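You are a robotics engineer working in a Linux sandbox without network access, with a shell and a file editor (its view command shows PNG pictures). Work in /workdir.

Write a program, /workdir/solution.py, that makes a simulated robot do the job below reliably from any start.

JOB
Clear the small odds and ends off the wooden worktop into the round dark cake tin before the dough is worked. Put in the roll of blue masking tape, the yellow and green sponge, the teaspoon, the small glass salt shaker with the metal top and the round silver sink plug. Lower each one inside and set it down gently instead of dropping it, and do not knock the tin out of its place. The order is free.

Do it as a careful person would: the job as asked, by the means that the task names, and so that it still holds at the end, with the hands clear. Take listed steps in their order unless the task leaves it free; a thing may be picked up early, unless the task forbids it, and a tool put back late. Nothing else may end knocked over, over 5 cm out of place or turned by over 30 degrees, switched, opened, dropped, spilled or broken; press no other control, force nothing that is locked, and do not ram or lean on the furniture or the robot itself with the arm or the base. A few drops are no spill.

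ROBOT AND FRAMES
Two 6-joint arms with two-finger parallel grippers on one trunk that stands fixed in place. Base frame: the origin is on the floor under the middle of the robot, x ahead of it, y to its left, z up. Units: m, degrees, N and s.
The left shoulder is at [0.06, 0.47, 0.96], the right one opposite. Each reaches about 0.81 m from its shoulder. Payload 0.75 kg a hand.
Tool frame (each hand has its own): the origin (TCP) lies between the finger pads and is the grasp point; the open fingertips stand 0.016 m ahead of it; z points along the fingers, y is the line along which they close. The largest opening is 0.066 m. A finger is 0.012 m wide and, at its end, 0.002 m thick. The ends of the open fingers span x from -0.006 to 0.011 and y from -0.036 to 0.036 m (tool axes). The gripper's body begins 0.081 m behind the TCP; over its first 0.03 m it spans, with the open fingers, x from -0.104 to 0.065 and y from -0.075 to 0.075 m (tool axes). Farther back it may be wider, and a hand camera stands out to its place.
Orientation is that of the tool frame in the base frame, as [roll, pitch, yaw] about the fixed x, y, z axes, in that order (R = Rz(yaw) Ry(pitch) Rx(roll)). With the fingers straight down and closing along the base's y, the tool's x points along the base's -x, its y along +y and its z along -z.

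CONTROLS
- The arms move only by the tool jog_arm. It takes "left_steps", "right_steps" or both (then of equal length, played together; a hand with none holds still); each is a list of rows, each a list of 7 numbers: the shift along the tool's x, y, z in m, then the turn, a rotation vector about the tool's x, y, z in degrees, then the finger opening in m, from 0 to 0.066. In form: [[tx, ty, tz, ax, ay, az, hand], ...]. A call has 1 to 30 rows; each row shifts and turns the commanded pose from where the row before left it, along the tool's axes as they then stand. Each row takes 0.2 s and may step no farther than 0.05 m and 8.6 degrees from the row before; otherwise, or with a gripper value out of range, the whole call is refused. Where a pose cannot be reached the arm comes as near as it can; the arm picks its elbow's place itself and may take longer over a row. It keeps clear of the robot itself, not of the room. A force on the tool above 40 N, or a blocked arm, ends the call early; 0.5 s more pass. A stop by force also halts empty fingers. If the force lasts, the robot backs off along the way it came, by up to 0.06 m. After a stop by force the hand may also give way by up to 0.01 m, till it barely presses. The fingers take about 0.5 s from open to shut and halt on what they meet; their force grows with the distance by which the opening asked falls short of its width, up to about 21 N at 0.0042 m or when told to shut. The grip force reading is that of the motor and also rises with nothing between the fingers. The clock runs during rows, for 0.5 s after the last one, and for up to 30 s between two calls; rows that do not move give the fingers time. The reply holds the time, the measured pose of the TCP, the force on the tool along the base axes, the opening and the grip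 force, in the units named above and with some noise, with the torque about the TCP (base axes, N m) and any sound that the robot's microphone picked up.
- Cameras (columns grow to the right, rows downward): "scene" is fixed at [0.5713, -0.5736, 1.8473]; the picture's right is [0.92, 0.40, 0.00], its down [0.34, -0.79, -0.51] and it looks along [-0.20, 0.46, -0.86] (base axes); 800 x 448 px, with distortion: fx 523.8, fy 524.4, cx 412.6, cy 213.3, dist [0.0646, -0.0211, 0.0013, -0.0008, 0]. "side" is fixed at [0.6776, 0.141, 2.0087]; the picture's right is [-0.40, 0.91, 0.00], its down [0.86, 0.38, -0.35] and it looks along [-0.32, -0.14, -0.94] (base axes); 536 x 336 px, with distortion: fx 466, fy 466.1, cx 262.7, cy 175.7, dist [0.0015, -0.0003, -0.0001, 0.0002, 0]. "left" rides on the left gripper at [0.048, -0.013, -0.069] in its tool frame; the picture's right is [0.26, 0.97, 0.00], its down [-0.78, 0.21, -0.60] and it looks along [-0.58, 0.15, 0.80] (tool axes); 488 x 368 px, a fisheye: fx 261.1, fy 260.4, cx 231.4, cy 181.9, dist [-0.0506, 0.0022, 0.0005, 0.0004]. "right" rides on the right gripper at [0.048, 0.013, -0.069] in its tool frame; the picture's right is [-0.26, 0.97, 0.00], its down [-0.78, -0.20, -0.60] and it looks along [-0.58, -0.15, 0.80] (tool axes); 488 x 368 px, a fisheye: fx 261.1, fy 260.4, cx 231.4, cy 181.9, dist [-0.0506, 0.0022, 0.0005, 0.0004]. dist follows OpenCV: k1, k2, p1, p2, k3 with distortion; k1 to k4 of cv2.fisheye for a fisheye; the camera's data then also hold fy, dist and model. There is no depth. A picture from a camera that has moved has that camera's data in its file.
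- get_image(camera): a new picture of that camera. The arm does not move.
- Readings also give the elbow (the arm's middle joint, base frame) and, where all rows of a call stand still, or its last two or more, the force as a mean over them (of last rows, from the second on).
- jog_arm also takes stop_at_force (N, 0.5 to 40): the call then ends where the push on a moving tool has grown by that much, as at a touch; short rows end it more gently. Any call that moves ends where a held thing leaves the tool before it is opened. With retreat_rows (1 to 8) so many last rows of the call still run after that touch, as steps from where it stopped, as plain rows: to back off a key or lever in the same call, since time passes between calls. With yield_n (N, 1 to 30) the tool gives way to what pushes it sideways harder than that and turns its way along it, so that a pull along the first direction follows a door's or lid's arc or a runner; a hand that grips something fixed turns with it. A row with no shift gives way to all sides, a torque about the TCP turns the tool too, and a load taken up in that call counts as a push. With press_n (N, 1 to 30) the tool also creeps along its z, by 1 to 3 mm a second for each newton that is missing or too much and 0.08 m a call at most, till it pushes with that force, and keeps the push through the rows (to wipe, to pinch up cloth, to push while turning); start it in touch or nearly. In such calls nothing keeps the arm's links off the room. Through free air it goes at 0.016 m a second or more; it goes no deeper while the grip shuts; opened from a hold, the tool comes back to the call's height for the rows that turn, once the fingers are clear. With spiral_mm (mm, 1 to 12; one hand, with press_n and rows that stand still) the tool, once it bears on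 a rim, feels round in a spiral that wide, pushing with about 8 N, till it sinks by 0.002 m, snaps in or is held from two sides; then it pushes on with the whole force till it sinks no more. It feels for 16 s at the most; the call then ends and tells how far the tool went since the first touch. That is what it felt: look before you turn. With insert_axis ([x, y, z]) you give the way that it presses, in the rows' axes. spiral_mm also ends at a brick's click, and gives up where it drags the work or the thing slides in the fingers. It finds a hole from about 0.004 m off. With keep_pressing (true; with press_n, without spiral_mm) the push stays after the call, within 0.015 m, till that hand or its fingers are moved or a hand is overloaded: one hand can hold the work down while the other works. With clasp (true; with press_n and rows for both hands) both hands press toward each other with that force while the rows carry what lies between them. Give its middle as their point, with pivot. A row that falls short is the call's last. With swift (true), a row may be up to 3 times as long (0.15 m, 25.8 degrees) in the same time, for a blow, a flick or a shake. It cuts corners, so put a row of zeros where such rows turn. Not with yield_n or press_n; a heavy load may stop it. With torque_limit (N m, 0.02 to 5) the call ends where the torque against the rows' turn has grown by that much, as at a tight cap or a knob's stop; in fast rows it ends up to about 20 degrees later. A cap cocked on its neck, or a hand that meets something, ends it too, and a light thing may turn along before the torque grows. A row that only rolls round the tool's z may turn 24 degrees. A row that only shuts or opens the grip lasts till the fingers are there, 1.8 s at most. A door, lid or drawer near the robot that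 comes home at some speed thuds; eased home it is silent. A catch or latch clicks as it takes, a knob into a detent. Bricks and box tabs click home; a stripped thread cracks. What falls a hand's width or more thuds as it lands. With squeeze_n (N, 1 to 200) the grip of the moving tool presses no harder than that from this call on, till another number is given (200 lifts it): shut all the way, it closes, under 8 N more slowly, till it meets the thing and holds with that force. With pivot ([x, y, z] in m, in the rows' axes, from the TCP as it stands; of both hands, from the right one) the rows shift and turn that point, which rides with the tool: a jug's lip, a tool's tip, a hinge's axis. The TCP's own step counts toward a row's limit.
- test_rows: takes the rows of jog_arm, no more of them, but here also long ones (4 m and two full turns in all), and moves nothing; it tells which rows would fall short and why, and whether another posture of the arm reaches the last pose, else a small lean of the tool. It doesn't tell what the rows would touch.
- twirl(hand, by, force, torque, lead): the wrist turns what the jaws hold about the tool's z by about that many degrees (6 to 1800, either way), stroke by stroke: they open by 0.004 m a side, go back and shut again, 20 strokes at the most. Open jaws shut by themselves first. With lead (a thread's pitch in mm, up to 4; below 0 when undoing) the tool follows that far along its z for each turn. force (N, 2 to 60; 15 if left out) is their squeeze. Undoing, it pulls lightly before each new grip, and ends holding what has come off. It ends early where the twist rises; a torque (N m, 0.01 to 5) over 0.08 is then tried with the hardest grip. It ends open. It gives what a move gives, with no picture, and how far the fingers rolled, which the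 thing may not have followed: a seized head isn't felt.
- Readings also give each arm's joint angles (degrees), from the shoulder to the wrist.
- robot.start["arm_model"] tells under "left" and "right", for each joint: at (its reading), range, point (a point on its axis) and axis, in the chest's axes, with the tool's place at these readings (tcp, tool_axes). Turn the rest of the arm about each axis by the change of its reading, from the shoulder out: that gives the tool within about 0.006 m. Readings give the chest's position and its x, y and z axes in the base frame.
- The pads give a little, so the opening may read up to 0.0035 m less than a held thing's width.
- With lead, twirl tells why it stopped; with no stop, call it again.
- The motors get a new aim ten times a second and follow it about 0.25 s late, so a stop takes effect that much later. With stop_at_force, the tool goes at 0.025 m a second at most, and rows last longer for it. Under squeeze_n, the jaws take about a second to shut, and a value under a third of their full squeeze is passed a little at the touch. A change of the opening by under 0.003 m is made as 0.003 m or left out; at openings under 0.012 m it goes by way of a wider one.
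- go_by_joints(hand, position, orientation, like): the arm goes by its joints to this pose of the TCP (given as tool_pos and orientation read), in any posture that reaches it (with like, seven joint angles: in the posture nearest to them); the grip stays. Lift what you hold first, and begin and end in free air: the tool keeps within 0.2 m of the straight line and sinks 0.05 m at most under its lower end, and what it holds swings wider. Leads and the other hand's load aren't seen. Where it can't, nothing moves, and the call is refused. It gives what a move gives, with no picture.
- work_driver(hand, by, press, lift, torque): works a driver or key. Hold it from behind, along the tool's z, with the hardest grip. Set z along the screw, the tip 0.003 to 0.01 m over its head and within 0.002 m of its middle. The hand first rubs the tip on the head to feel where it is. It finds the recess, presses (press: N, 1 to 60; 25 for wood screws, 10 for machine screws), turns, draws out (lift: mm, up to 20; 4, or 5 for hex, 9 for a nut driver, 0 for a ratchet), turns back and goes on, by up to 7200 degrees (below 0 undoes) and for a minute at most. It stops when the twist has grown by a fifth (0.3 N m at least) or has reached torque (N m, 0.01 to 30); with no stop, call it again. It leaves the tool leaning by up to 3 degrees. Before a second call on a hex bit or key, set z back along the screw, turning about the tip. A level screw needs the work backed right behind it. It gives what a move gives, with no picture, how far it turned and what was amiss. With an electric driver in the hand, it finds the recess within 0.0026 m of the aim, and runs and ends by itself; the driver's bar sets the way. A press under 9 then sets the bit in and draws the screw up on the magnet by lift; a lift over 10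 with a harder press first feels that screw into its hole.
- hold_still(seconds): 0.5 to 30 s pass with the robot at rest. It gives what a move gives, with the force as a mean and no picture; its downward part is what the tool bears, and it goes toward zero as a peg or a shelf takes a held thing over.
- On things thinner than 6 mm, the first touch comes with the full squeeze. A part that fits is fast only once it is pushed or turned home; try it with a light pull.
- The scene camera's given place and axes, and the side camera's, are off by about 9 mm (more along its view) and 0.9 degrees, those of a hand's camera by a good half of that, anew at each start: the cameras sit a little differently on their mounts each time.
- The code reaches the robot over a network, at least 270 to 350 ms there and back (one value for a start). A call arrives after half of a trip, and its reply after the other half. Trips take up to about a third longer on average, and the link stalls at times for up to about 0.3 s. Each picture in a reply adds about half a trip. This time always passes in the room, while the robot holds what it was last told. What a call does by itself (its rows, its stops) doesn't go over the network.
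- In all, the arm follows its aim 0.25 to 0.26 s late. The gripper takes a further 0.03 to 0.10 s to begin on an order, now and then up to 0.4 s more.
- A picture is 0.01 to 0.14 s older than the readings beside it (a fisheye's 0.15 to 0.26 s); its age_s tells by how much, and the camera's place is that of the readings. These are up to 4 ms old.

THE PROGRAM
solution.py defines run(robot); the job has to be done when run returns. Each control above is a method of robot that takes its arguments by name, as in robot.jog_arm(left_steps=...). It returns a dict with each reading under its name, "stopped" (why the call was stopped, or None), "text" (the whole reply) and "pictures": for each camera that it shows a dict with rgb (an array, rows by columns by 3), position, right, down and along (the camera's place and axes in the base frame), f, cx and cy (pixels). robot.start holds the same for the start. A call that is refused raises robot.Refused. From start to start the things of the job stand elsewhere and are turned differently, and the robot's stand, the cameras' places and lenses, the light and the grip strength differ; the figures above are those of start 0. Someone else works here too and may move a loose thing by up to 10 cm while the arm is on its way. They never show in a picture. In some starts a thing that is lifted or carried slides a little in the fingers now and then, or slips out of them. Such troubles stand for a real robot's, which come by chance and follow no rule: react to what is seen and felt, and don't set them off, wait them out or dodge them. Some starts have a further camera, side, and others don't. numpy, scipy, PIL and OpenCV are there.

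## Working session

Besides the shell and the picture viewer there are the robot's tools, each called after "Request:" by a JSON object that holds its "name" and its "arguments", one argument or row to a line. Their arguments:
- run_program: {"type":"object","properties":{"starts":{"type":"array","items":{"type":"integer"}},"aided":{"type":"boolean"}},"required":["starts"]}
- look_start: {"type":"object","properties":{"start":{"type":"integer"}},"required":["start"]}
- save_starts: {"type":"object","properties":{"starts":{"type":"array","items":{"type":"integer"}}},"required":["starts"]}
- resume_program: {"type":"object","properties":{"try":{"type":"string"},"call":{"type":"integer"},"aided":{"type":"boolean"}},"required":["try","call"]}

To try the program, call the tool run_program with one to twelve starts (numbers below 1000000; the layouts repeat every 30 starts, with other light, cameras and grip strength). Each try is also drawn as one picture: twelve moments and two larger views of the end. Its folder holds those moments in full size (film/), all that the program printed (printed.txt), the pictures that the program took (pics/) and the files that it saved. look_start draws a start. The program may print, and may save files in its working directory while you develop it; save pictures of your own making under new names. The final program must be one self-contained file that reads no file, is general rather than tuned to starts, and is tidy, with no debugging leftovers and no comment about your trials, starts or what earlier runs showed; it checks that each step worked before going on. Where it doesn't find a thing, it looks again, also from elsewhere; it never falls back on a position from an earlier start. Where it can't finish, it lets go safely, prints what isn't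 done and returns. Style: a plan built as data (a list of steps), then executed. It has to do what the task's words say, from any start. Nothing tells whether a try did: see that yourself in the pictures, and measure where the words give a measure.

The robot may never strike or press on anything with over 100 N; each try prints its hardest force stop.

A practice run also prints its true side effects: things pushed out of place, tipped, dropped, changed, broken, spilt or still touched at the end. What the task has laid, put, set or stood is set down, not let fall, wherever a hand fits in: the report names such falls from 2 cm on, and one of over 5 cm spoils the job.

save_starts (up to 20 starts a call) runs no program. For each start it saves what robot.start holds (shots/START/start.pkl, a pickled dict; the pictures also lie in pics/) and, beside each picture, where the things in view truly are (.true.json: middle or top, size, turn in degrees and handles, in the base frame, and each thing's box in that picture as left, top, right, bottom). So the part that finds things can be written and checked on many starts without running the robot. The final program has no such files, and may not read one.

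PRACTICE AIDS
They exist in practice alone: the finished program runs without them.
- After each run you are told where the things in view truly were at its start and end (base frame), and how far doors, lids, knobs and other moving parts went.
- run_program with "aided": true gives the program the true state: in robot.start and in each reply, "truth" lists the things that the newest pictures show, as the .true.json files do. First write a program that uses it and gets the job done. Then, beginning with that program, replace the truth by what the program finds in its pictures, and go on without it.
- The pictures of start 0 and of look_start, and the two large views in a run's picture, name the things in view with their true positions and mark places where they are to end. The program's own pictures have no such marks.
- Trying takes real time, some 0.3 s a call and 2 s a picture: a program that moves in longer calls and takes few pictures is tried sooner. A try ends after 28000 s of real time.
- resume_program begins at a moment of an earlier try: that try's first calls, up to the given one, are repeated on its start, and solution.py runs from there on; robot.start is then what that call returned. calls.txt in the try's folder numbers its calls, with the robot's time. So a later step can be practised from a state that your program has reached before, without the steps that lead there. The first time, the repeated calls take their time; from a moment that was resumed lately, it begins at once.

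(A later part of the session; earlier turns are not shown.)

```bash
cd /workdir; cat src/f_job.py src/z_debug.py
```

```text
# ---------------------------------------------------------------- the job

LOOKOUT_ROWS = ((0.29, (0.14, 0.26, 0.38, 0.5)), (0.36, (0.17, 0.31, 0.44, 0.56)), (0.23, (0.11, 0.24, 0.37, 0.53)))
LOOKOUT_Z = 1.16
PARKED = (0.29, 0.5)
LEAST_SUPPORT = 0.3
ATTEMPTS = 4


class Job:
    def __init__(self, robot):
        self.robot = robot
        self.hands = {side: Hand(robot, side) for side in SHOULDERS}
        self.poses = {}
        self.packed = set()
        self.surveys = 0
        self.carried = None

    def solids(self, *but):
        return solids_of({name: pose for name, pose in self.poses.items() if name not in but})

    def note(self, name, pose):
        """Take a new pose of a thing. What lies in the tin goes along with it."""
        if name == TIN:
            for inside in self.packed:
                self.poses[inside] = self.poses[inside] + np.r_[(pose - self.poses[TIN])[:3], 0]
        self.poses[name] = np.array(pose)

    # -- looking

    def go_to_lookout(self, hand, x, outward):
        position = np.array([x, np.copysign(outward, SHOULDERS[hand.side][1]), LOOKOUT_Z])
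        if np.linalg.norm(hand.position - position) > 0.02:
            hand.travel(position, attitude(0, 0), self.solids(), 0.02)

    def survey(self):
        """Look over the worktop with all cameras, each time from other places, and note what lies on it."""
        x, row = LOOKOUT_ROWS[self.surveys % len(LOOKOUT_ROWS)]
        self.surveys += 1
        views = []
        for hand in sorted(self.hands.values(), key=lambda hand: abs(hand.position[1])):
            for outward in row:
                self.go_to_lookout(hand, x, outward)
                views.append(hand.look())
        views += [View(self.robot.get_image(camera=camera)["pictures"][camera])
                  for camera in self.robot.start["pictures"] if camera not in self.hands]
        best_views = self.interpret(views)
        if [hand for hand in self.hands.values() if not hand.aligned and self.align(hand, best_views)]:
            self.interpret(views)

    def interpret(self, views):
        """Note each thing where most sightings agree. Returns the view that shows each one best."""
        views, best_views = list(views), {}
        for name in (TIN, MILL, TAPE, SPONGE, PLUG, SPOON, SHAKER):
            if name in self.packed:
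                continue
            found = {}
            for index, view in enumerate(views):
                if view.side:
                    region = WORKSPACE[0], around(view.origin, 0.25)[1]
                    found[index] = find(view, name, region, self.hands[view.side].tilt, 0.01)
                else:
                    found[index] = find(view, name, WORKSPACE, np.zeros(3), 0.0)
            weights = {index: sighting.share ** 2 * (1 if views[index].side else 0.3)
                       for index, sighting in found.items() if sighting}
            groups = [[i for i in weights if apart(found[i].pose, found[index].pose) < 0.045] for index in weights]
            group = max(groups, key=lambda group: sum(map(weights.get, group)), default=[])
            if sum(map(weights.get, group)) < LEAST_SUPPORT:
                if name in ORDER:
                    self.poses.pop(name, None)
                continue
            best = max(group, key=weights.get)
            middle = np.average([found[i].pose[:2] for i in group], axis=0, weights=[weights[i] ** 2 for i in group])
            self.note(name, np.r_[middle, TABLE, found[best].pose[3]])
            best_views[name] = views[best]
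            for index in group:
                views[index] = views[index].without(placed(SHAPES[name].skin, found[index].pose), found[index].tilt)
        return best_views

    def align(self, hand, best_views):
        """Learn how a hand is tilted, from a far and a near view of one thing. False if none will do."""
        for name in (SHAKER, PLUG, TAPE, SPONGE):
            if name in best_views and best_views[name].side == hand.side:
                position = np.r_[self.poses[name][:2] - [0.02, 0], TABLE + 0.135]
                if joint_room(joints_for(hand.side, position, attitude(0, 0))) > 0:
                    hand.travel(*self.hover(hand, position, attitude(0, 0), 0), self.solids(), 0.025)
                    view = self.sight(hand, name)
                    hand.aligned = view is not None and self.refine(hand, name, [best_views[name], view])
                    self.go_to_lookout(hand, *PARKED)
                    if hand.aligned:
                        break
        return hand.aligned

    def sight(self, hand, name):
        """Find a thing anew near where it was. Returns the fresh view, or None if that does not show it."""
        view, known = hand.look(), self.poses[name]
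        for other in {PLUG, SPOON} & set(self.poses) - self.packed if name == SHAKER else ():
            view = view.without(placed(SHAPES[other].skin, self.poses[other]), hand.tilt)
        sighting = find(view, name, around(known, 0.13), hand.tilt, 0.02, guess=known)
        if sighting is None:
            return None
        if SHAPES[name].period:
            sighting.pose[3] -= SHAPES[name].period * np.round((sighting.pose[3] - known[3]) / SHAPES[name].period)
        self.note(name, sighting.pose)
        hand.tilt = sighting.tilt
        return view

    def refine(self, hand, name, views):
        """Fit a thing and the hand's tilt to all the views of it; False if they do not agree."""
        shape = SHAPES[name]
        prior = np.r_[self.poses[name][:2], TABLE, self.poses[name][3], hand.tilt]
        spread = np.array([0.015, 0.015, 0.004, 0.15 * bool(shape.period), 0.04, 0.04, 0.01])
        sighting = fit(views, shape, prior, spread, WIDE_REACHES, np.r_[self.poses[name], hand.tilt])
        if sighting.quality < shape.least_quality:
            return False
        self.note(name, sighting.pose)
        hand.tilt = sighting.tilt
        return True

    def check_neighbours(self, view, hand, name):
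        """Correct the places of the tall things that show well in a view of a thing."""
        view = view.without(placed(SHAPES[name].skin, self.poses[name]), hand.tilt)
        for other in {TIN, MILL, SHAKER} & set(self.poses) - self.packed - {name}:
            if apart(self.poses[other], self.poses[name]) < 0.3:
                sighting = find(view, other, around(self.poses[other], 0.11), hand.tilt, 0.0)
                if sighting and sighting.share > (0.25 if apart(sighting.pose, self.poses[other]) < 0.03 else 0.55):
                    self.note(other, sighting.pose)

    # -- picking up

    def grasp_of(self, step):
        pose = self.poses[step.name].copy()
        period = SHAPES[step.name].period
        pose[3] = pose[3] + period * np.round((step.source[3] - pose[3]) / period) if period else step.source[3]
        return pose, *grasp_pose(step.name, pose, step.hold, step.lean)

    def room_to_pick(self, step):
        poses = self.grasp_of(step)[0][None]
        return grasp_room(step.side, step.name, poses, step.hold, step.lean, self.solids(step.name), True)[0][0]

    def hover(self, hand, position, rotation, height):
        """The pose on the way in at a height over a grasp, raised until it keeps well clear."""
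        position = position + height * way_in(rotation)
        while hand.room(position, rotation, self.solids()) < 0.03:
            position = position + 0.01 * UP
        return position, rotation

    def close_in(self, step):
        """Bring the open hand just over the thing, looking as it goes. False if the step no longer suits."""
        name, hand = step.name, self.hands[step.side]
        near = SHAPES[name].height - step.hold[2] + GRIPS[name].depth + 0.012
        least_room = np.clip(self.room_to_pick(step) - 0.003, 0.002, 0.009)
        hand.travel(*self.hover(hand, *self.grasp_of(step)[1:], near + 0.06), self.solids(), 0.025)
        views = [self.sight(hand, name)]
        if views[0] is None:
            raise Setback(f"the {name} is not where it was")
        for _ in range(5):
            self.check_neighbours(views[0], hand, name)
            if self.room_to_pick(step) < least_room or apart(self.poses[name], step.source) > 0.06:
                return False
            _, position, rotation = self.grasp_of(step)
            height = hand.position[2] - position[2]
            goal = position + max(near, height - 0.07) * way_in(rotation)
            if len(views) > 1 and np.linalg.norm(goal - hand.position) < 0.006:
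                return True
            if apart(goal, hand.position) > 0.02 + (height - near) * max(np.tan(step.lean), 0):
                hand.travel(goal, rotation, self.solids(), min(0.015, hand.room(goal, rotation, self.solids())))
            else:
                hand.move(goal, rotation)
            views.append(hand.look())
            if not self.refine(hand, name, views):
                return False
        return False

    def pick_up(self, step):
        name, hand = step.name, self.hands[step.side]
        grip = GRIPS[name]
        pose, position, rotation = self.grasp_of(step)
        if grip.opening < WIDE_OPEN:
            hand.set_opening(grip.opening)
        hand.move(position, rotation, speed=0.006, tolerance=0.012)
        if np.linalg.norm(hand.position - position) > 0.003:
            hand.move(position, rotation, tolerance=0.008)
        hand.set_opening(min(grip.widths[1], grip.opening), 0.007)
        hand.set_opening(0, squeeze_n=grip.squeeze)
        if not grip.widths[0] < hand.width < grip.widths[1]:
            raise Setback(f"the fingers shut to {hand.width * 1000:.1f} mm, not on it")
        skin = placed(SHAPES[name].skin, pose) - position
        hanging = skin - grip.sag * np.linalg.norm(skin[:, :2], axis=1, keepdims=True) * UP
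        hand.load, hand.least_width = np.vstack([skin, hanging]) @ rotation, grip.widths[0]
        self.carried = step, pose
        hand.move(hand.position + 0.03 * UP, speed=0.01)

    # -- setting down

    def set_down(self, hand, name, position, rotation, soft, missing=0.0):
        """Lower the load until it rests, let go, and rise clear. Soft things give way before they are felt."""
        start = hand.position
        touched = hand.lower(position, rotation, (0.004 if soft else 0.014) + missing)
        above = hand.position[2] - position[2]
        if above > 0.015 or not (touched or soft):
            hand.move(start, speed=0.006, tolerance=0.05)
            raise Setback(f"it {'met something' if touched else 'met nothing'} at {above * 1000:+.0f} mm")
        print(f"  set down {above * 1000:+.1f} mm from the expected height {touched}")
        hand.load = self.carried = None
        hand.set_opening(GRIPS[name].release, 0.004)
        hand.move(np.r_[hand.position[:2], start[2] + 0.01], speed=0.01, tolerance=0.05)
        hand.set_opening(WIDE_OPEN)

    def put_on_worktop(self, step, goal):
        name, hand = step.name, self.hands[step.side]
        position, rotation = grasp_pose(name, goal, step.hold, step.lean)
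        hand.travel(position + 0.04 * UP, rotation, self.solids(name), 0.02)
        self.set_down(hand, name, position, rotation, name == SPONGE)
        self.note(name, goal)

    def aim_into_tin(self, step):
        """The pose for the held thing in the tin as it now stands, and the hand's pose for that."""
        goals = look_alikes(step.name, step.goal + np.r_[(self.poses[TIN] - step.tin)[:3], 0])
        rooms = grasp_room(step.side, step.name, goals, step.hold, step.lean, tall(self.solids(step.name)), False)[0]
        best = np.argmin(risk(rooms) + 0.05 * (1 - np.cos(goals[:, 3] - step.goal[3])))
        if rooms[best] < 0.001:
            raise Setback(f"no room to lower the {step.name} into the tin")
        return goals[best], *grasp_pose(step.name, goals[best], step.hold, step.lean)

    def put_in_tin(self, step):
        name, hand = step.name, self.hands[step.side]
        views = []
        for height in (0.04, 0.012, 0.012, 0.012, 0.012):
            goal, position, rotation = self.aim_into_tin(step)
            over = position + (TABLE + TIN_RIM + height - goal[2]) * UP
            if len(views) > 1 and np.linalg.norm(over - hand.position) < 0.01:
                break
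            if views and apart(over, hand.position) < 0.03:
                hand.move(over, rotation)
            else:
                hand.travel(over, rotation, self.solids(name), 0.02)
            views.append(self.sight(hand, TIN))
            if views[0] is None and len(views) > 1 and views[1] is None:
                raise Setback("the tin is not where it was")
        missing = 0 if SUPPORTS[name] in {TIN, *self.packed} else SHAPES[SUPPORTS[name]].height
        self.set_down(hand, name, position, rotation, SPONGE in (name, SUPPORTS[name]), missing)
        self.poses[name] = goal
        self.packed.add(name)
        self.measure(hand, name)

    def measure(self, hand, name):
        """Note where the thing just put in has come to lie."""
        view = hand.look()
        if name in (SPONGE, TAPE):
            sighting = find(view, name, around(self.poses[name], 0.03), hand.tilt, 0.0, self.poses[name][2], self.poses[name])
            if sighting:
                self.note(name, sighting.pose)

    # -- the steps

    def execute(self, step):
        print(f"{step.name}: {step.side} hand, {'to a handier place' if step.tin is None else 'into the tin'}")
        self.go_to_lookout(self.hands["left" if step.side == "right" else "right"], *PARKED)
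        if self.close_in(step):
            self.pick_up(step)
            if step.tin is None:
                self.put_on_worktop(step, step.goal)
            else:
                self.put_in_tin(step)

    def let_go(self):
        """Put back what is carried, and bring the hands up with open fingers."""
        if self.carried and self.hands[self.carried[0].side].load is not None:
            try:
                self.put_on_worktop(*self.carried)
            except Setback as setback:
                print(f"{self.carried[0].name}: {setback}")
        self.carried = None
        for hand in self.hands.values():
            hand.load = None
            if hand.opening < WIDE_OPEN or hand.position[2] < TABLE + 0.1:
                hand.set_opening(min(hand.width + 0.012, WIDE_OPEN), 0.004)
                hand.move(hand.position + 0.08 * UP, tolerance=0.1)
                hand.set_opening(WIDE_OPEN)

    def run(self):
        self.survey()
        feet = np.vstack([placed(SHAPES[name].skin, pose)[:, :2] for name, pose in self.poses.items()])
        worktop = feet.min(0), feet.max(0)
        tries = dict.fromkeys(ORDER, 0)
        while plan := [step for step in make_plan(self.poses, self.packed, worktop) if tries[step.name] < ATTEMPTS]:
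            tries[plan[0].name] += 1
            try:
                self.execute(plan[0])
            except Setback as setback:
                print(f"{plan[0].name}: {setback}")
                self.let_go()
                self.survey()
        for hand in self.hands.values():
            self.go_to_lookout(hand, *PARKED)
        left = [name for name in ORDER if name not in self.packed]
        print("Not done: " + ", ".join(left) if left else "All five things are in the tin.")


def run(robot):
    Job(robot).run()


import pickle as _pk, time as _tm, traceback as _tb
_LOG = []
_OUT = open("full.txt", "w"); _print = print
def print(*a):
    line = " ".join(map(str, a)); _OUT.write(line + "\n"); _OUT.flush()
    if not line.startswith("  ") and not line.endswith("into the tin"): _print(line)
class _Spy:
    def __init__(s, r): s.r = r; s.start = r.start; s.Refused = r.Refused; s.truth = {}; s.t = 0; s.see(r.start)
    def see(s, rep):
        for t in rep.get("truth") or []: s.truth[t["name"]] = t
        s.t = rep.get("time", s.t)
    def jog_arm(s, **k):
        rep = s.r.jog_arm(**k); s.see(rep); h = "left" if "left_steps" in k else "right"
        o = {a: b for a, b in k.items() if not a.endswith("steps")}
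        _LOG.append(("jog", k, {a: b for a, b in rep.items() if a != "pictures"}))
        extra = [l for l in rep["text"].split("\n") if any(w in l for w in ("sound", "heard", "short", "reach"))]
        if _VERBOSE or rep["stopped"] or extra:
            _OUT.write(f"      [{s.t:.0f}s {h[0]} {len(k[h + '_steps'])}r {o or ''} {rep[h + '_tool_pos']} w{rep[h + '_gripper_width'] * 1e3:.1f} g{rep[h + '_gripper_force']} F{rep[h + '_ft_force']} {rep['stopped'] or ''} {extra or ''}]\n")
        if (rep["stopped"] and "stop_at_force" not in k) or extra: _print("   !!", f"{s.t:.0f}s", rep["stopped"], extra)
        return rep
    def get_image(s, **k):
        rep = s.r.get_image(**k); s.see(rep)
        if k["camera"] not in SHOULDERS: _LOG.append(("fixed", rep["pictures"][k["camera"]], dict(s.truth)))
        return rep
    def __getattr__(s, n): return getattr(s.r, n)
_VERBOSE = True
def _err(job, name):
    t = job.robot.truth.get(name)
    if t is None or name not in job.poses: return "-"
    p = job.poses[name].copy()
    if name == SPOON: p[:2] -= 0.012 * np.array([np.cos(p[3]), np.sin(p[3])])
    return f"{name[-6:]} {((p[:2] - t['centre'][:2]) * 1e3).round().astype(int)} z{(p[2] - TABLE) * 1e3:.1f}"
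def _wrap(cls, n, after):
    f = getattr(cls, n)
    def g(self, *a, **k):
        r = f(self, *a, **k); after(self, r, *a); return r
    setattr(cls, n, g)
_wrap(Job, "interpret", lambda j, r, v: print("   survey", " | ".join(_err(j, n) for n in SHAPES), {n[-4:]: p.round(3).tolist() for n, p in j.poses.items()} if not j.robot.truth else ""))
_wrap(Job, "measure", lambda j, r, h, n: print("   measure", _err(j, n), f"q{_Q[0]:.2f}", "true", (j.robot.truth.get(n) or {}).get("centre")))
_wrap(Job, "sight", lambda j, r, h, n: print("   sight", r is not None, _err(j, n), np.degrees(h.tilt).round(1), f"q{_Q[0]:.2f}"))
_wrap(Job, "refine", lambda j, r, h, n, v: print("   refine", r, _err(j, n), np.degrees(h.tilt).round(1), f"q{_Q[0]:.2f}"))
_wrap(Job, "check_neighbours", lambda j, r, v, h, n: print("   nb", " | ".join(_err(j, o) for o in (TIN, MILL, SHAKER) if o in j.poses and apart(j.poses[o], j.poses[n]) < 0.25)))
_exec = Job.execute
def _execute(j, s):
    print(f"   step lean {np.degrees(s.lean):.0f} hold {np.round(s.hold, 3).tolist()} room {j.room_to_pick(s) * 1e3:.0f} from {s.source.round(3).tolist()} to {s.goal.round(3).tolist()}"); _exec(j, s)
Job.execute = _execute
def _keep(h, v): _LOG.append(("look", h.side, v.picture, v.origin, v.axes, v.pivot, h.rotation, h.width, h.load, h.tilt, dict(h.robot.truth), {n: p.copy() for n, p in _JOB[0].poses.items()}, set(_JOB[0].packed)))
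_wrap(Hand, "look", _keep)
def _held(h, v):
    c = _JOB[0].carried
    if h.load is not None and c and c[0].name in h.robot.truth:
        t = h.robot.truth[c[0].name]; p, r = h.pose; p0, r0 = grasp_pose(c[0].name, c[1], c[0].hold, c[0].lean)
        mid = c[1][:3] + SHAPES[c[0].name].height / 2 * UP
        print("   held off", ((t["centre"] - p - r @ r0.T @ (mid - p0)) * 1e3).round(), "tilt", t.get("tilt"), "w", round(h.width * 1e3, 1))
_wrap(Hand, "look", _held)
_Q, _JOB, _fit, _find = [0], [None], fit, find
def fit(*a, **k):
    r = _fit(*a, **k); _Q[0] = r.quality; return r
def find(*a, **k):
    r = _find(*a, **k); _Q[0] = r.quality if r else 0; return r
def run(robot):
    t0 = _tm.process_time(); _JOB[0] = Job(_Spy(robot))
    try: _JOB[0].run()
    except Exception: print(_tb.format_exc())
    finally:
        print("cpu", round(_tm.process_time() - t0), "robot", _JOB[0].robot.t); _pk.dump(_LOG, open("log.pkl", "wb"))
```

```bash
cd /workdir; ls runs/013_start0 runs/013_start0/film; cat dev/logs.py; for s in 0 3; do echo "=== $s"; grep -v '^      \[' runs/013_start$s/full.txt | cut -c1-220; done
```

```text
runs/013_start0:
calls.txt
film
film.png
full.txt
log.pkl
pics
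printed.txt
solution.py

runs/013_start0/film:
00_0s.png
01_16s.png
02_40s.png
03_72s.png
04_89s.png
05_112s.png
06_137s.png
07_162s.png
08_195s.png
09_235s.png
10_270s.png
11_314s.png
import sys,pickle,glob,time
sys.path.insert(0,'/workdir/dev')
from lib import *
import lib
def looks(run):
    out=[]
    for e in pickle.load(open(f'/workdir/runs/{run}/log.pkl','rb')):
        if e[0]=='look':
            _,side,pic,origin,axes,pivot,rot,width,load,tilt,truth,poses,packed=e[:13]
            v=View(pic,origin,axes,pivot,side)
            for body in [*np.split(finger_points(width),2),*([] if load is None else [load])]: v=v.without(pivot+body@rot.T)
            v.side,v.rot,v.width,v.load,v.tilt,v.truth,v.poses,v.packed=side,rot,width,load,tilt,truth,poses,packed
            out.append(v)
    return out
def tpose(v,name):
    t=v.truth[name];c=np.array(t['centre'])
    if name==SPONGE:
        k=np.array(t['corners']);d=k[1]-k[0];d2=k[2]-k[1];d=d if np.hypot(*d[:2])>np.hypot(*d2[:2]) else d2;yaw=np.arctan2(d[1],d[0])
    else: yaw=np.radians(t['yaw'])
    p=np.r_[c[:2],TABLE,yaw]
    if name==SPOON: p[:2]+=.012*np.array([np.cos(yaw),np.sin(yaw)])
    return p
def draw(v,items=(),img=None,s=1):
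    im=(v.picture['rgb'] if img is None else img).copy()
    im=cv2.resize(im,None,fx=s,fy=s,interpolation=cv2.INTER_CUBIC)
    c,_=cv2.findContours(cv2.resize(v.hidden,None,fx=s,fy=s,interpolation=cv2.INTER_NEAREST),cv2.RETR_LIST,cv2.CHAIN_APPROX_NONE);cv2.drawContours(im,c,-1,(255,0,255),1)
    for outlines,state,col in items:
        for o in outlines:
            p,_=trace(v,o,state)
            for x,y in (pixels_of(v,p,state)+.5)*s-.5: cv2.circle(im,(int(round(x)),int(round(y))),1,col,-1)
    return im
def sheet(ims,name,cols=3):
    ims=[np.dstack([i]*3) if i.ndim==2 else i for i in ims]
    while len(ims)%cols: ims.append(np.zeros_like(ims[0]))
    cv2.imwrite(f'/workdir/v/{name}.png',np.vstack([np.hstack(ims[i:i+cols]) for i in range(0,len(ims),cols)])[...,::-1])
=== 0
   survey ke tin [-5 18] z0.0 | t mill [7 6] z0.0 | g tape [-12  -5] z0.0 | sponge [ 3 12] z0.0 | plug [-4 14] z0.0 | shaker [-10  -2] z0.0 | aspoon [-26   5] z0.0 
   sight True shaker [-4  2] z-2.1 [ 0.3 -0.8  0. ] q0.63
   refine True shaker [-2  5] z-1.4 [ 2.2 -2.2  0. ] q0.48
   sight True plug [-1  8] z-0.8 [-0.2  0.2  0. ] q0.99
   refine True plug [1 3] z0.6 [-2.2 -1.  -0.1] q0.99
   survey ke tin [-4 16] z0.0 | t mill [13 -2] z0.0 | g tape [-7  4] z0.0 | sponge [8 4] z0.0 | plug [0 6] z0.0 | shaker [-2  9] z0.0 | aspoon [-7 16] z0.0 
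   step lean 50 hold [0.0, 0.0, 0.021, 0.0] room 27 from [0.455, -0.176, 0.9, 0.262] to [0.519, 0.066, 0.904, 0.785]
plug: right hand, into the tin
   sight True plug [-5  2] z-1.5 [-2.1 -1.1 -0.1] q0.88
   nb ke tin [-4  4] z-0.7
   refine True plug [-5 -1] z-3.1 [-3.  -0.6 -0.5] q0.88
   nb ke tin [-2  2] z-4.6
plug: it has left the fingers
   survey ke tin [-1 12] z0.0 | t mill [ 6 -5] z0.0 | g tape [-1 -3] z0.0 | sponge [5 1] z0.0 | plug [7 0] z0.0 | shaker [11 -7] z0.0 | aspoon [-5 10] z0.0 
   step lean -10 hold [0.0, 0.0, 0.021, 0.0] room 49 from [0.46, -0.183, 0.9, 4.189] to [0.351, -0.11, 0.9, 10.734]
plug: right hand, to a handier place
   sight True plug [ 2 -1] z-1.7 [-3.1 -0.6 -0.5] q1.00
   nb ke tin [-1 12] z0.0
   refine True plug [0 1] z-0.7 [-1.9  0.5 -0.5] q1.00
   nb ke tin [-1 12] z0.0
  set down -2.8 mm from the expected height True
   step lean 40 hold [0.0, 0.0, 0.021, 0.0] room 27 from [0.351, -0.11, 0.9, 12.043] to [0.502, -0.028, 0.904, 5.236]
plug: left hand, into the tin
   sight True plug [ 4 11] z-7.1 [ 1.1 -3.2 -0. ] q0.78
   nb ke tin [-1 12] z0.0
   refine True plug [5 9] z-4.5 [ 0.2 -4.5  0. ] q0.63
   nb ke tin [-1 12] z0.0
   held off [-2. -5.  2.] tilt 0 w 19.2
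   sight True ke tin [-1 -3] z0.7 [ 1.  -4.5 -0. ] q0.78
   held off [-3. -6.  2.] tilt 2 w 19.2
   sight True ke tin [-1 -4] z-1.0 [ 1.2 -4.5 -0. ] q0.78
   held off [-3. -6.  2.] tilt 1 w 19.2
   sight True ke tin [-1 -3] z-0.8 [ 1.4 -4.4 -0. ] q0.72
plug: the left hand ended 29 mm short (stopped in row 4 (left hand): the force on the tool passed its limit at 40 N (the readings are from after the stop); the commanded pose is now the measured one)
  set down -3.6 mm from the expected height True
   survey ke tin [ 0 16] z0.0 | t mill [ 2 -2] z0.0 | g tape [3 6] z0.0 | sponge [2 3] z0.0 | plug [-4  6] z0.0 | shaker [ 5 12] z0.0 | aspoon [13 18] z0.0 
   step lean 35 hold [0.0, 0.0, 0.021, 0.0] room 28 from [0.348, -0.106, 0.9, 5.498] to [0.453, -0.014, 0.904, 4.712]
plug: left hand, into the tin
   sight True plug [5 7] z-3.2 [ 0.7 -4.6  0. ] q0.88
   nb ke tin [ 0 16] z0.0
   refine True plug [5 7] z-2.8 [ 0.1 -4.7  0.1] q0.65
   nb ke tin [ 0 16] z0.0
plug: it has left the fingers
Traceback (most recent call last):
  File "solution.py", line 1103, in run
    self.execute(plan[0])
    ~~~~~~~~~~~~^^^^^^^^^
  File "solution.py", line 1162, in _execute
    print(f"   step lean {np.degrees(s.lean):.0f} hold {np.round(s.hold, 3).tolist()} room {j.room_to_pick(s) * 1e3:.0f} from {s.source.round(3).tolist()} to {s.goal.round(3).tolist()}"); _exec(j, s)
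                                                                                                                                                                                            ~~~~~^^^^^^
  File "solution.py", line 1078, in execute
    self.put_in_tin(step)
    ~~~~~~~~~~~~~~~^^^^^^
  File "solution.py", line 1050, in put_in_tin
    hand.travel(over, rotation, self.solids(name), 0.02)
    ~~~~~~~~~~~^^^^^^^^^^^^^^^^^^^^^^^^^^^^^^^^^^^^^^^^^
  File "solution.py", line 586, in travel
    self.go(lambda: self.route(position, rotation, solids, margin), 0.03)
    ~~~~~~~^^^^^^^^^^^^^^^^^^^^^^^^^^^^^^^^^^^^^^^^^^^^^^^^^^^^^^^^^^^^^^
  File "solution.py", line 549, in go
    self.check_load()
    ~~~~~~~~~~~~~~~^^
  File "solution.py", line 558, in check_load
    raise Slip("it has left the fingers")
<run_path>.Slip: it has left the fingers

During handling of the above exception, another exception occurred:

Traceback (most recent call last):
  File "solution.py", line 1180, in run
    try: _JOB[0].run()
         ~~~~~~~~~~~^^
  File "solution.py", line 1106, in run
    self.let_go()
    ~~~~~~~~~~~^^
  File "solution.py", line 1092, in let_go
    hand.move(hand.position + 0.08 * UP, tolerance=0.1)
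    ~~~~~~~~~^^^^^^^^^^^^^^^^^^^^^^^^^^^^^^^^^^^^^^^^^^
  File "solution.py", line 563, in move
    self.go(lambda: paced(self.side, straight(self.side, (self.position, self.rotation), end), speed), tolerance)
    ~~~~~~~^^^^^^^^^^^^^^^^^^^^^^^^^^^^^^^^^^^^^^^^^^^^^^^^^^^^^^^^^^^^^^^^^^^^^^^^^^^^^^^^^^^^^^^^^^^^^^^^^^^^^^
  File "solution.py", line 553, in go
    raise Setback(f"the {self.side} hand ended {short * 1000:.0f} mm short ({self.stopped or 'held up'})")
<run_path>.Setback: the left hand ended 51 mm short (stopped in row 3 (left hand): the force on the tool passed its limit at 40 N (the readings are from after the stop); the commanded pose is now the measured one)

cpu 54 robot 314.1
=== 3
   survey ke tin [ 0 -6] z0.0 | t mill [-5  2] z0.0 | g tape [-3  6] z0.0 | sponge [ 5 -6] z0.0 | plug [ 2 -6] z0.0 | shaker [4 6] z0.0 | aspoon [ 2 11] z0.0 
   sight True shaker [4 3] z-2.7 [ 0.1 -0.4 -0. ] q0.54
   refine True shaker [3 3] z-4.4 [-0.1  0.9 -0.1] q0.54
   sight True plug [ 0 -4] z-0.8 [-0.  0. -0.] q0.84
   refine True plug [-6 -3] z-2.3 [ 0.7  2.9 -0.5] q0.82
   survey ke tin [-4 -6] z0.0 | t mill [-13   5] z0.0 | g tape [-6  6] z0.0 | sponge [-7 -7] z0.0 | plug [-12  -3] z0.0 | shaker [2 6] z0.0 | aspoon [-3 10] z0.0 
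   step lean -15 hold [0.0, 0.0, 0.021, 0.0] room 68 from [0.31, -0.358, 0.9, 2.88] to [0.459, -0.104, 0.904, 3.142]
plug: right hand, into the tin
   sight True plug [-5 -3] z-2.3 [ 0.7  2.8 -0.5] q1.00
   nb t mill [-13   5] z0.0
   refine True plug [ 1 -1] z-1.1 [ 1.7 -0.2 -0.5] q1.00
   nb t mill [-13   5] z0.0
   refine True plug [ 1 -1] z-1.0 [ 1.7 -0.2 -0.4] q0.98
   nb t mill [-13   5] z0.0
   held off [-1.  2.  3.] tilt 0 w 19.6
   sight True ke tin [ 1 -2] z-0.5 [ 1.7 -0.2 -0.4] q0.96
   held off [-1.  2.  4.] tilt 1 w 19.6
   sight True ke tin [ 1 -2] z0.0 [ 1.7 -0.2 -0.4] q0.90
  set down -3.7 mm from the expected height True
   measure plug [ 0 -1] z4.0 q0.90 true [0.464, -0.099, 0.917]
   step lean 5 hold [0.033, -0.019, 0.02, -0.785] room 75 from [0.42, -0.362, 0.9, 1.273] to [0.384, -0.11, 0.904, 1.833]
sponge: right hand, into the tin
   sight True sponge [1 0] z0.1 [ 1.4  0.  -0.4] q1.02
   nb t mill [-13   5] z0.0
   refine True sponge [ 1 -2] z0.4 [ 0.6 -0.4 -0.4] q1.02
   nb t mill [-13   5] z0.0
   held off [-2.  3. -6.] tilt None w 29.4
   sight True ke tin [ 3 -2] z-0.0 [ 0.6 -0.4 -0.4] q0.98
   held off [-1.  3. -5.] tilt None w 29.4
   sight True ke tin [ 3 -2] z-0.2 [ 0.6 -0.4 -0.4] q1.06
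  set down -2.7 mm from the expected height False
   measure sponge [ 3 -2] z6.3 q0.99 true [0.383, -0.111, 0.92]
   step lean -35 hold [-0.012, 0.0, 0.01, 3.142] room 23 from [0.439, 0.149, 0.9, 4.212] to [0.386, -0.11, 0.935, 4.974]
teaspoon: left hand, into the tin
   sight True aspoon [-4  3] z-0.9 [-0.2  0.7 -0.1] q0.86
   nb ke tin [ 3 -2] z-0.2 | shaker [2 6] z0.0
   refine True aspoon [-1  1] z0.0 [-1.5 -1.2 -0.1] q0.71
   nb ke tin [ 3 -2] z-0.2 | shaker [2 6] z0.0
teaspoon: it has left the fingers
   survey ke tin [ 1 -6] z0.0 | t mill [-2  1] z0.0 | g tape [ 5 -2] z0.0 | sponge [ 1 -7] z6.5 | plug [ 0 -5] z4.0 | shaker [ 7 -6] z0.0 | aspoon [10  1] z0.0 
   step lean -35 hold [-0.012, 0.0, 0.01, 3.142] room 25 from [0.457, 0.149, 0.9, 4.205] to [0.384, -0.114, 0.935, 4.974]
teaspoon: left hand, into the tin
   sight True aspoon [-1  0] z-1.5 [-1.6 -1.5 -0. ] q0.90
   nb ke tin [ 1 -6] z0.0 | shaker [ 7 -6] z0.0
   refine True aspoon [-1  1] z-0.9 [-1.1 -1.8 -0. ] q0.86
   nb ke tin [ 1 -6] z0.0 | shaker [ 7 -6] z0.0
   held off [-3.  9.  3.] tilt 3 w 5.3
   sight True ke tin [0 1] z-3.7 [-1.  -1.9 -0. ] q1.00
   held off [-3.  9.  3.] tilt 3 w 5.3
   sight True ke tin [1 1] z-3.8 [-1. -2. -0.] q0.93
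  set down -0.9 mm from the expected height True
   measure aspoon [ 2 -2] z31.2 q0.93 true [0.379, -0.093, 0.94]
   step lean -40 hold [0.0, -0.047, 0.016, 0.0] room 25 from [0.45, 0.347, 0.9, 3.403] to [0.394, -0.107, 0.937, 2.356]
masking tape: left hand, into the tin
   sight True g tape [6 0] z0.3 [-0.3 -1.3 -0.1] q1.02
   nb shaker [ 7 -6] z0.0
   refine True g tape [5 1] z-0.7 [ 0.3 -0.5 -0.1] q0.98
   nb shaker [ 7 -6] z0.0
   held off [-4.  6.  2.] tilt 5 w 20.0
   sight True ke tin [-1  0] z-3.9 [ 0.3 -0.6 -0.1] q0.92
   held off [-5.  6.  1.] tilt 6 w 20.0
   sight True ke tin [-1  0] z-3.1 [ 0.3 -0.6 -0.1] q0.93
  set down -1.9 mm from the expected height True
   measure g tape [-11 -34] z37.9 q0.00 true [0.403, -0.074, 0.942]
   step lean -10 hold [0.0, 0.0, 0.069, 0.0] room 63 from [0.309, 0.206, 0.9, 1.833] to [0.312, 0.047, 0.9, 7.854]
salt shaker: left hand, to a handier place
   sight True shaker [-1  4] z-1.4 [ 0.2 -0.8 -0.1] q0.56
   nb shaker [-1  4] z-1.4
   refine True shaker [0 3] z-1.1 [-0.3 -0.9 -0.1] q0.45
   nb shaker [0 3] z-1.1
  set down -4.4 mm from the expected height True
   step lean -30 hold [0.0, 0.0, 0.069, 0.0] room 29 from [0.312, 0.047, 0.9, 11.257] to [0.432, -0.028, 0.901, 4.451]
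salt shaker: right hand, into the tin
   sight True shaker [ 3 -4] z-1.8 [ 0.5 -0.4 -0.4] q0.95
   nb ke tin [-1  0] z-3.1 | shaker [ 3 -4] z-1.8
   refine True shaker [-1 -3] z0.2 [ 0.9  2.2 -0.5] q0.80
   nb ke tin [-1  0] z-3.1 | shaker [-1 -3] z0.2
   refine True shaker [-1 -3] z0.2 [ 0.9  2.2 -0.5] q0.80
   nb ke tin [-1  0] z-3.1 | shaker [-1 -3] z0.2
   held off [ 1.  4. -0.] tilt 3 w 32.2
   sight True ke tin [-2 -2] z-0.5 [ 1.4  1.9 -0.5] q0.91
   held off [ 1.  3. -1.] tilt 2 w 32.2
   sight True ke tin [-1 -2] z-0.3 [ 1.4  1.9 -0.5] q0.83
salt shaker: it met something at +29 mm
  set down +6.3 mm from the expected height True
   survey ke tin [-2 -4] z0.0 | t mill [-16   6] z0.0 | g tape [ -8 -31] z41.0 | sponge [0 2] z6.5 | plug [-1  2] z4.0 | - | aspoon [ 4 -5] z35.0 
Not done: salt shaker
cpu 60 robot 499.6
```

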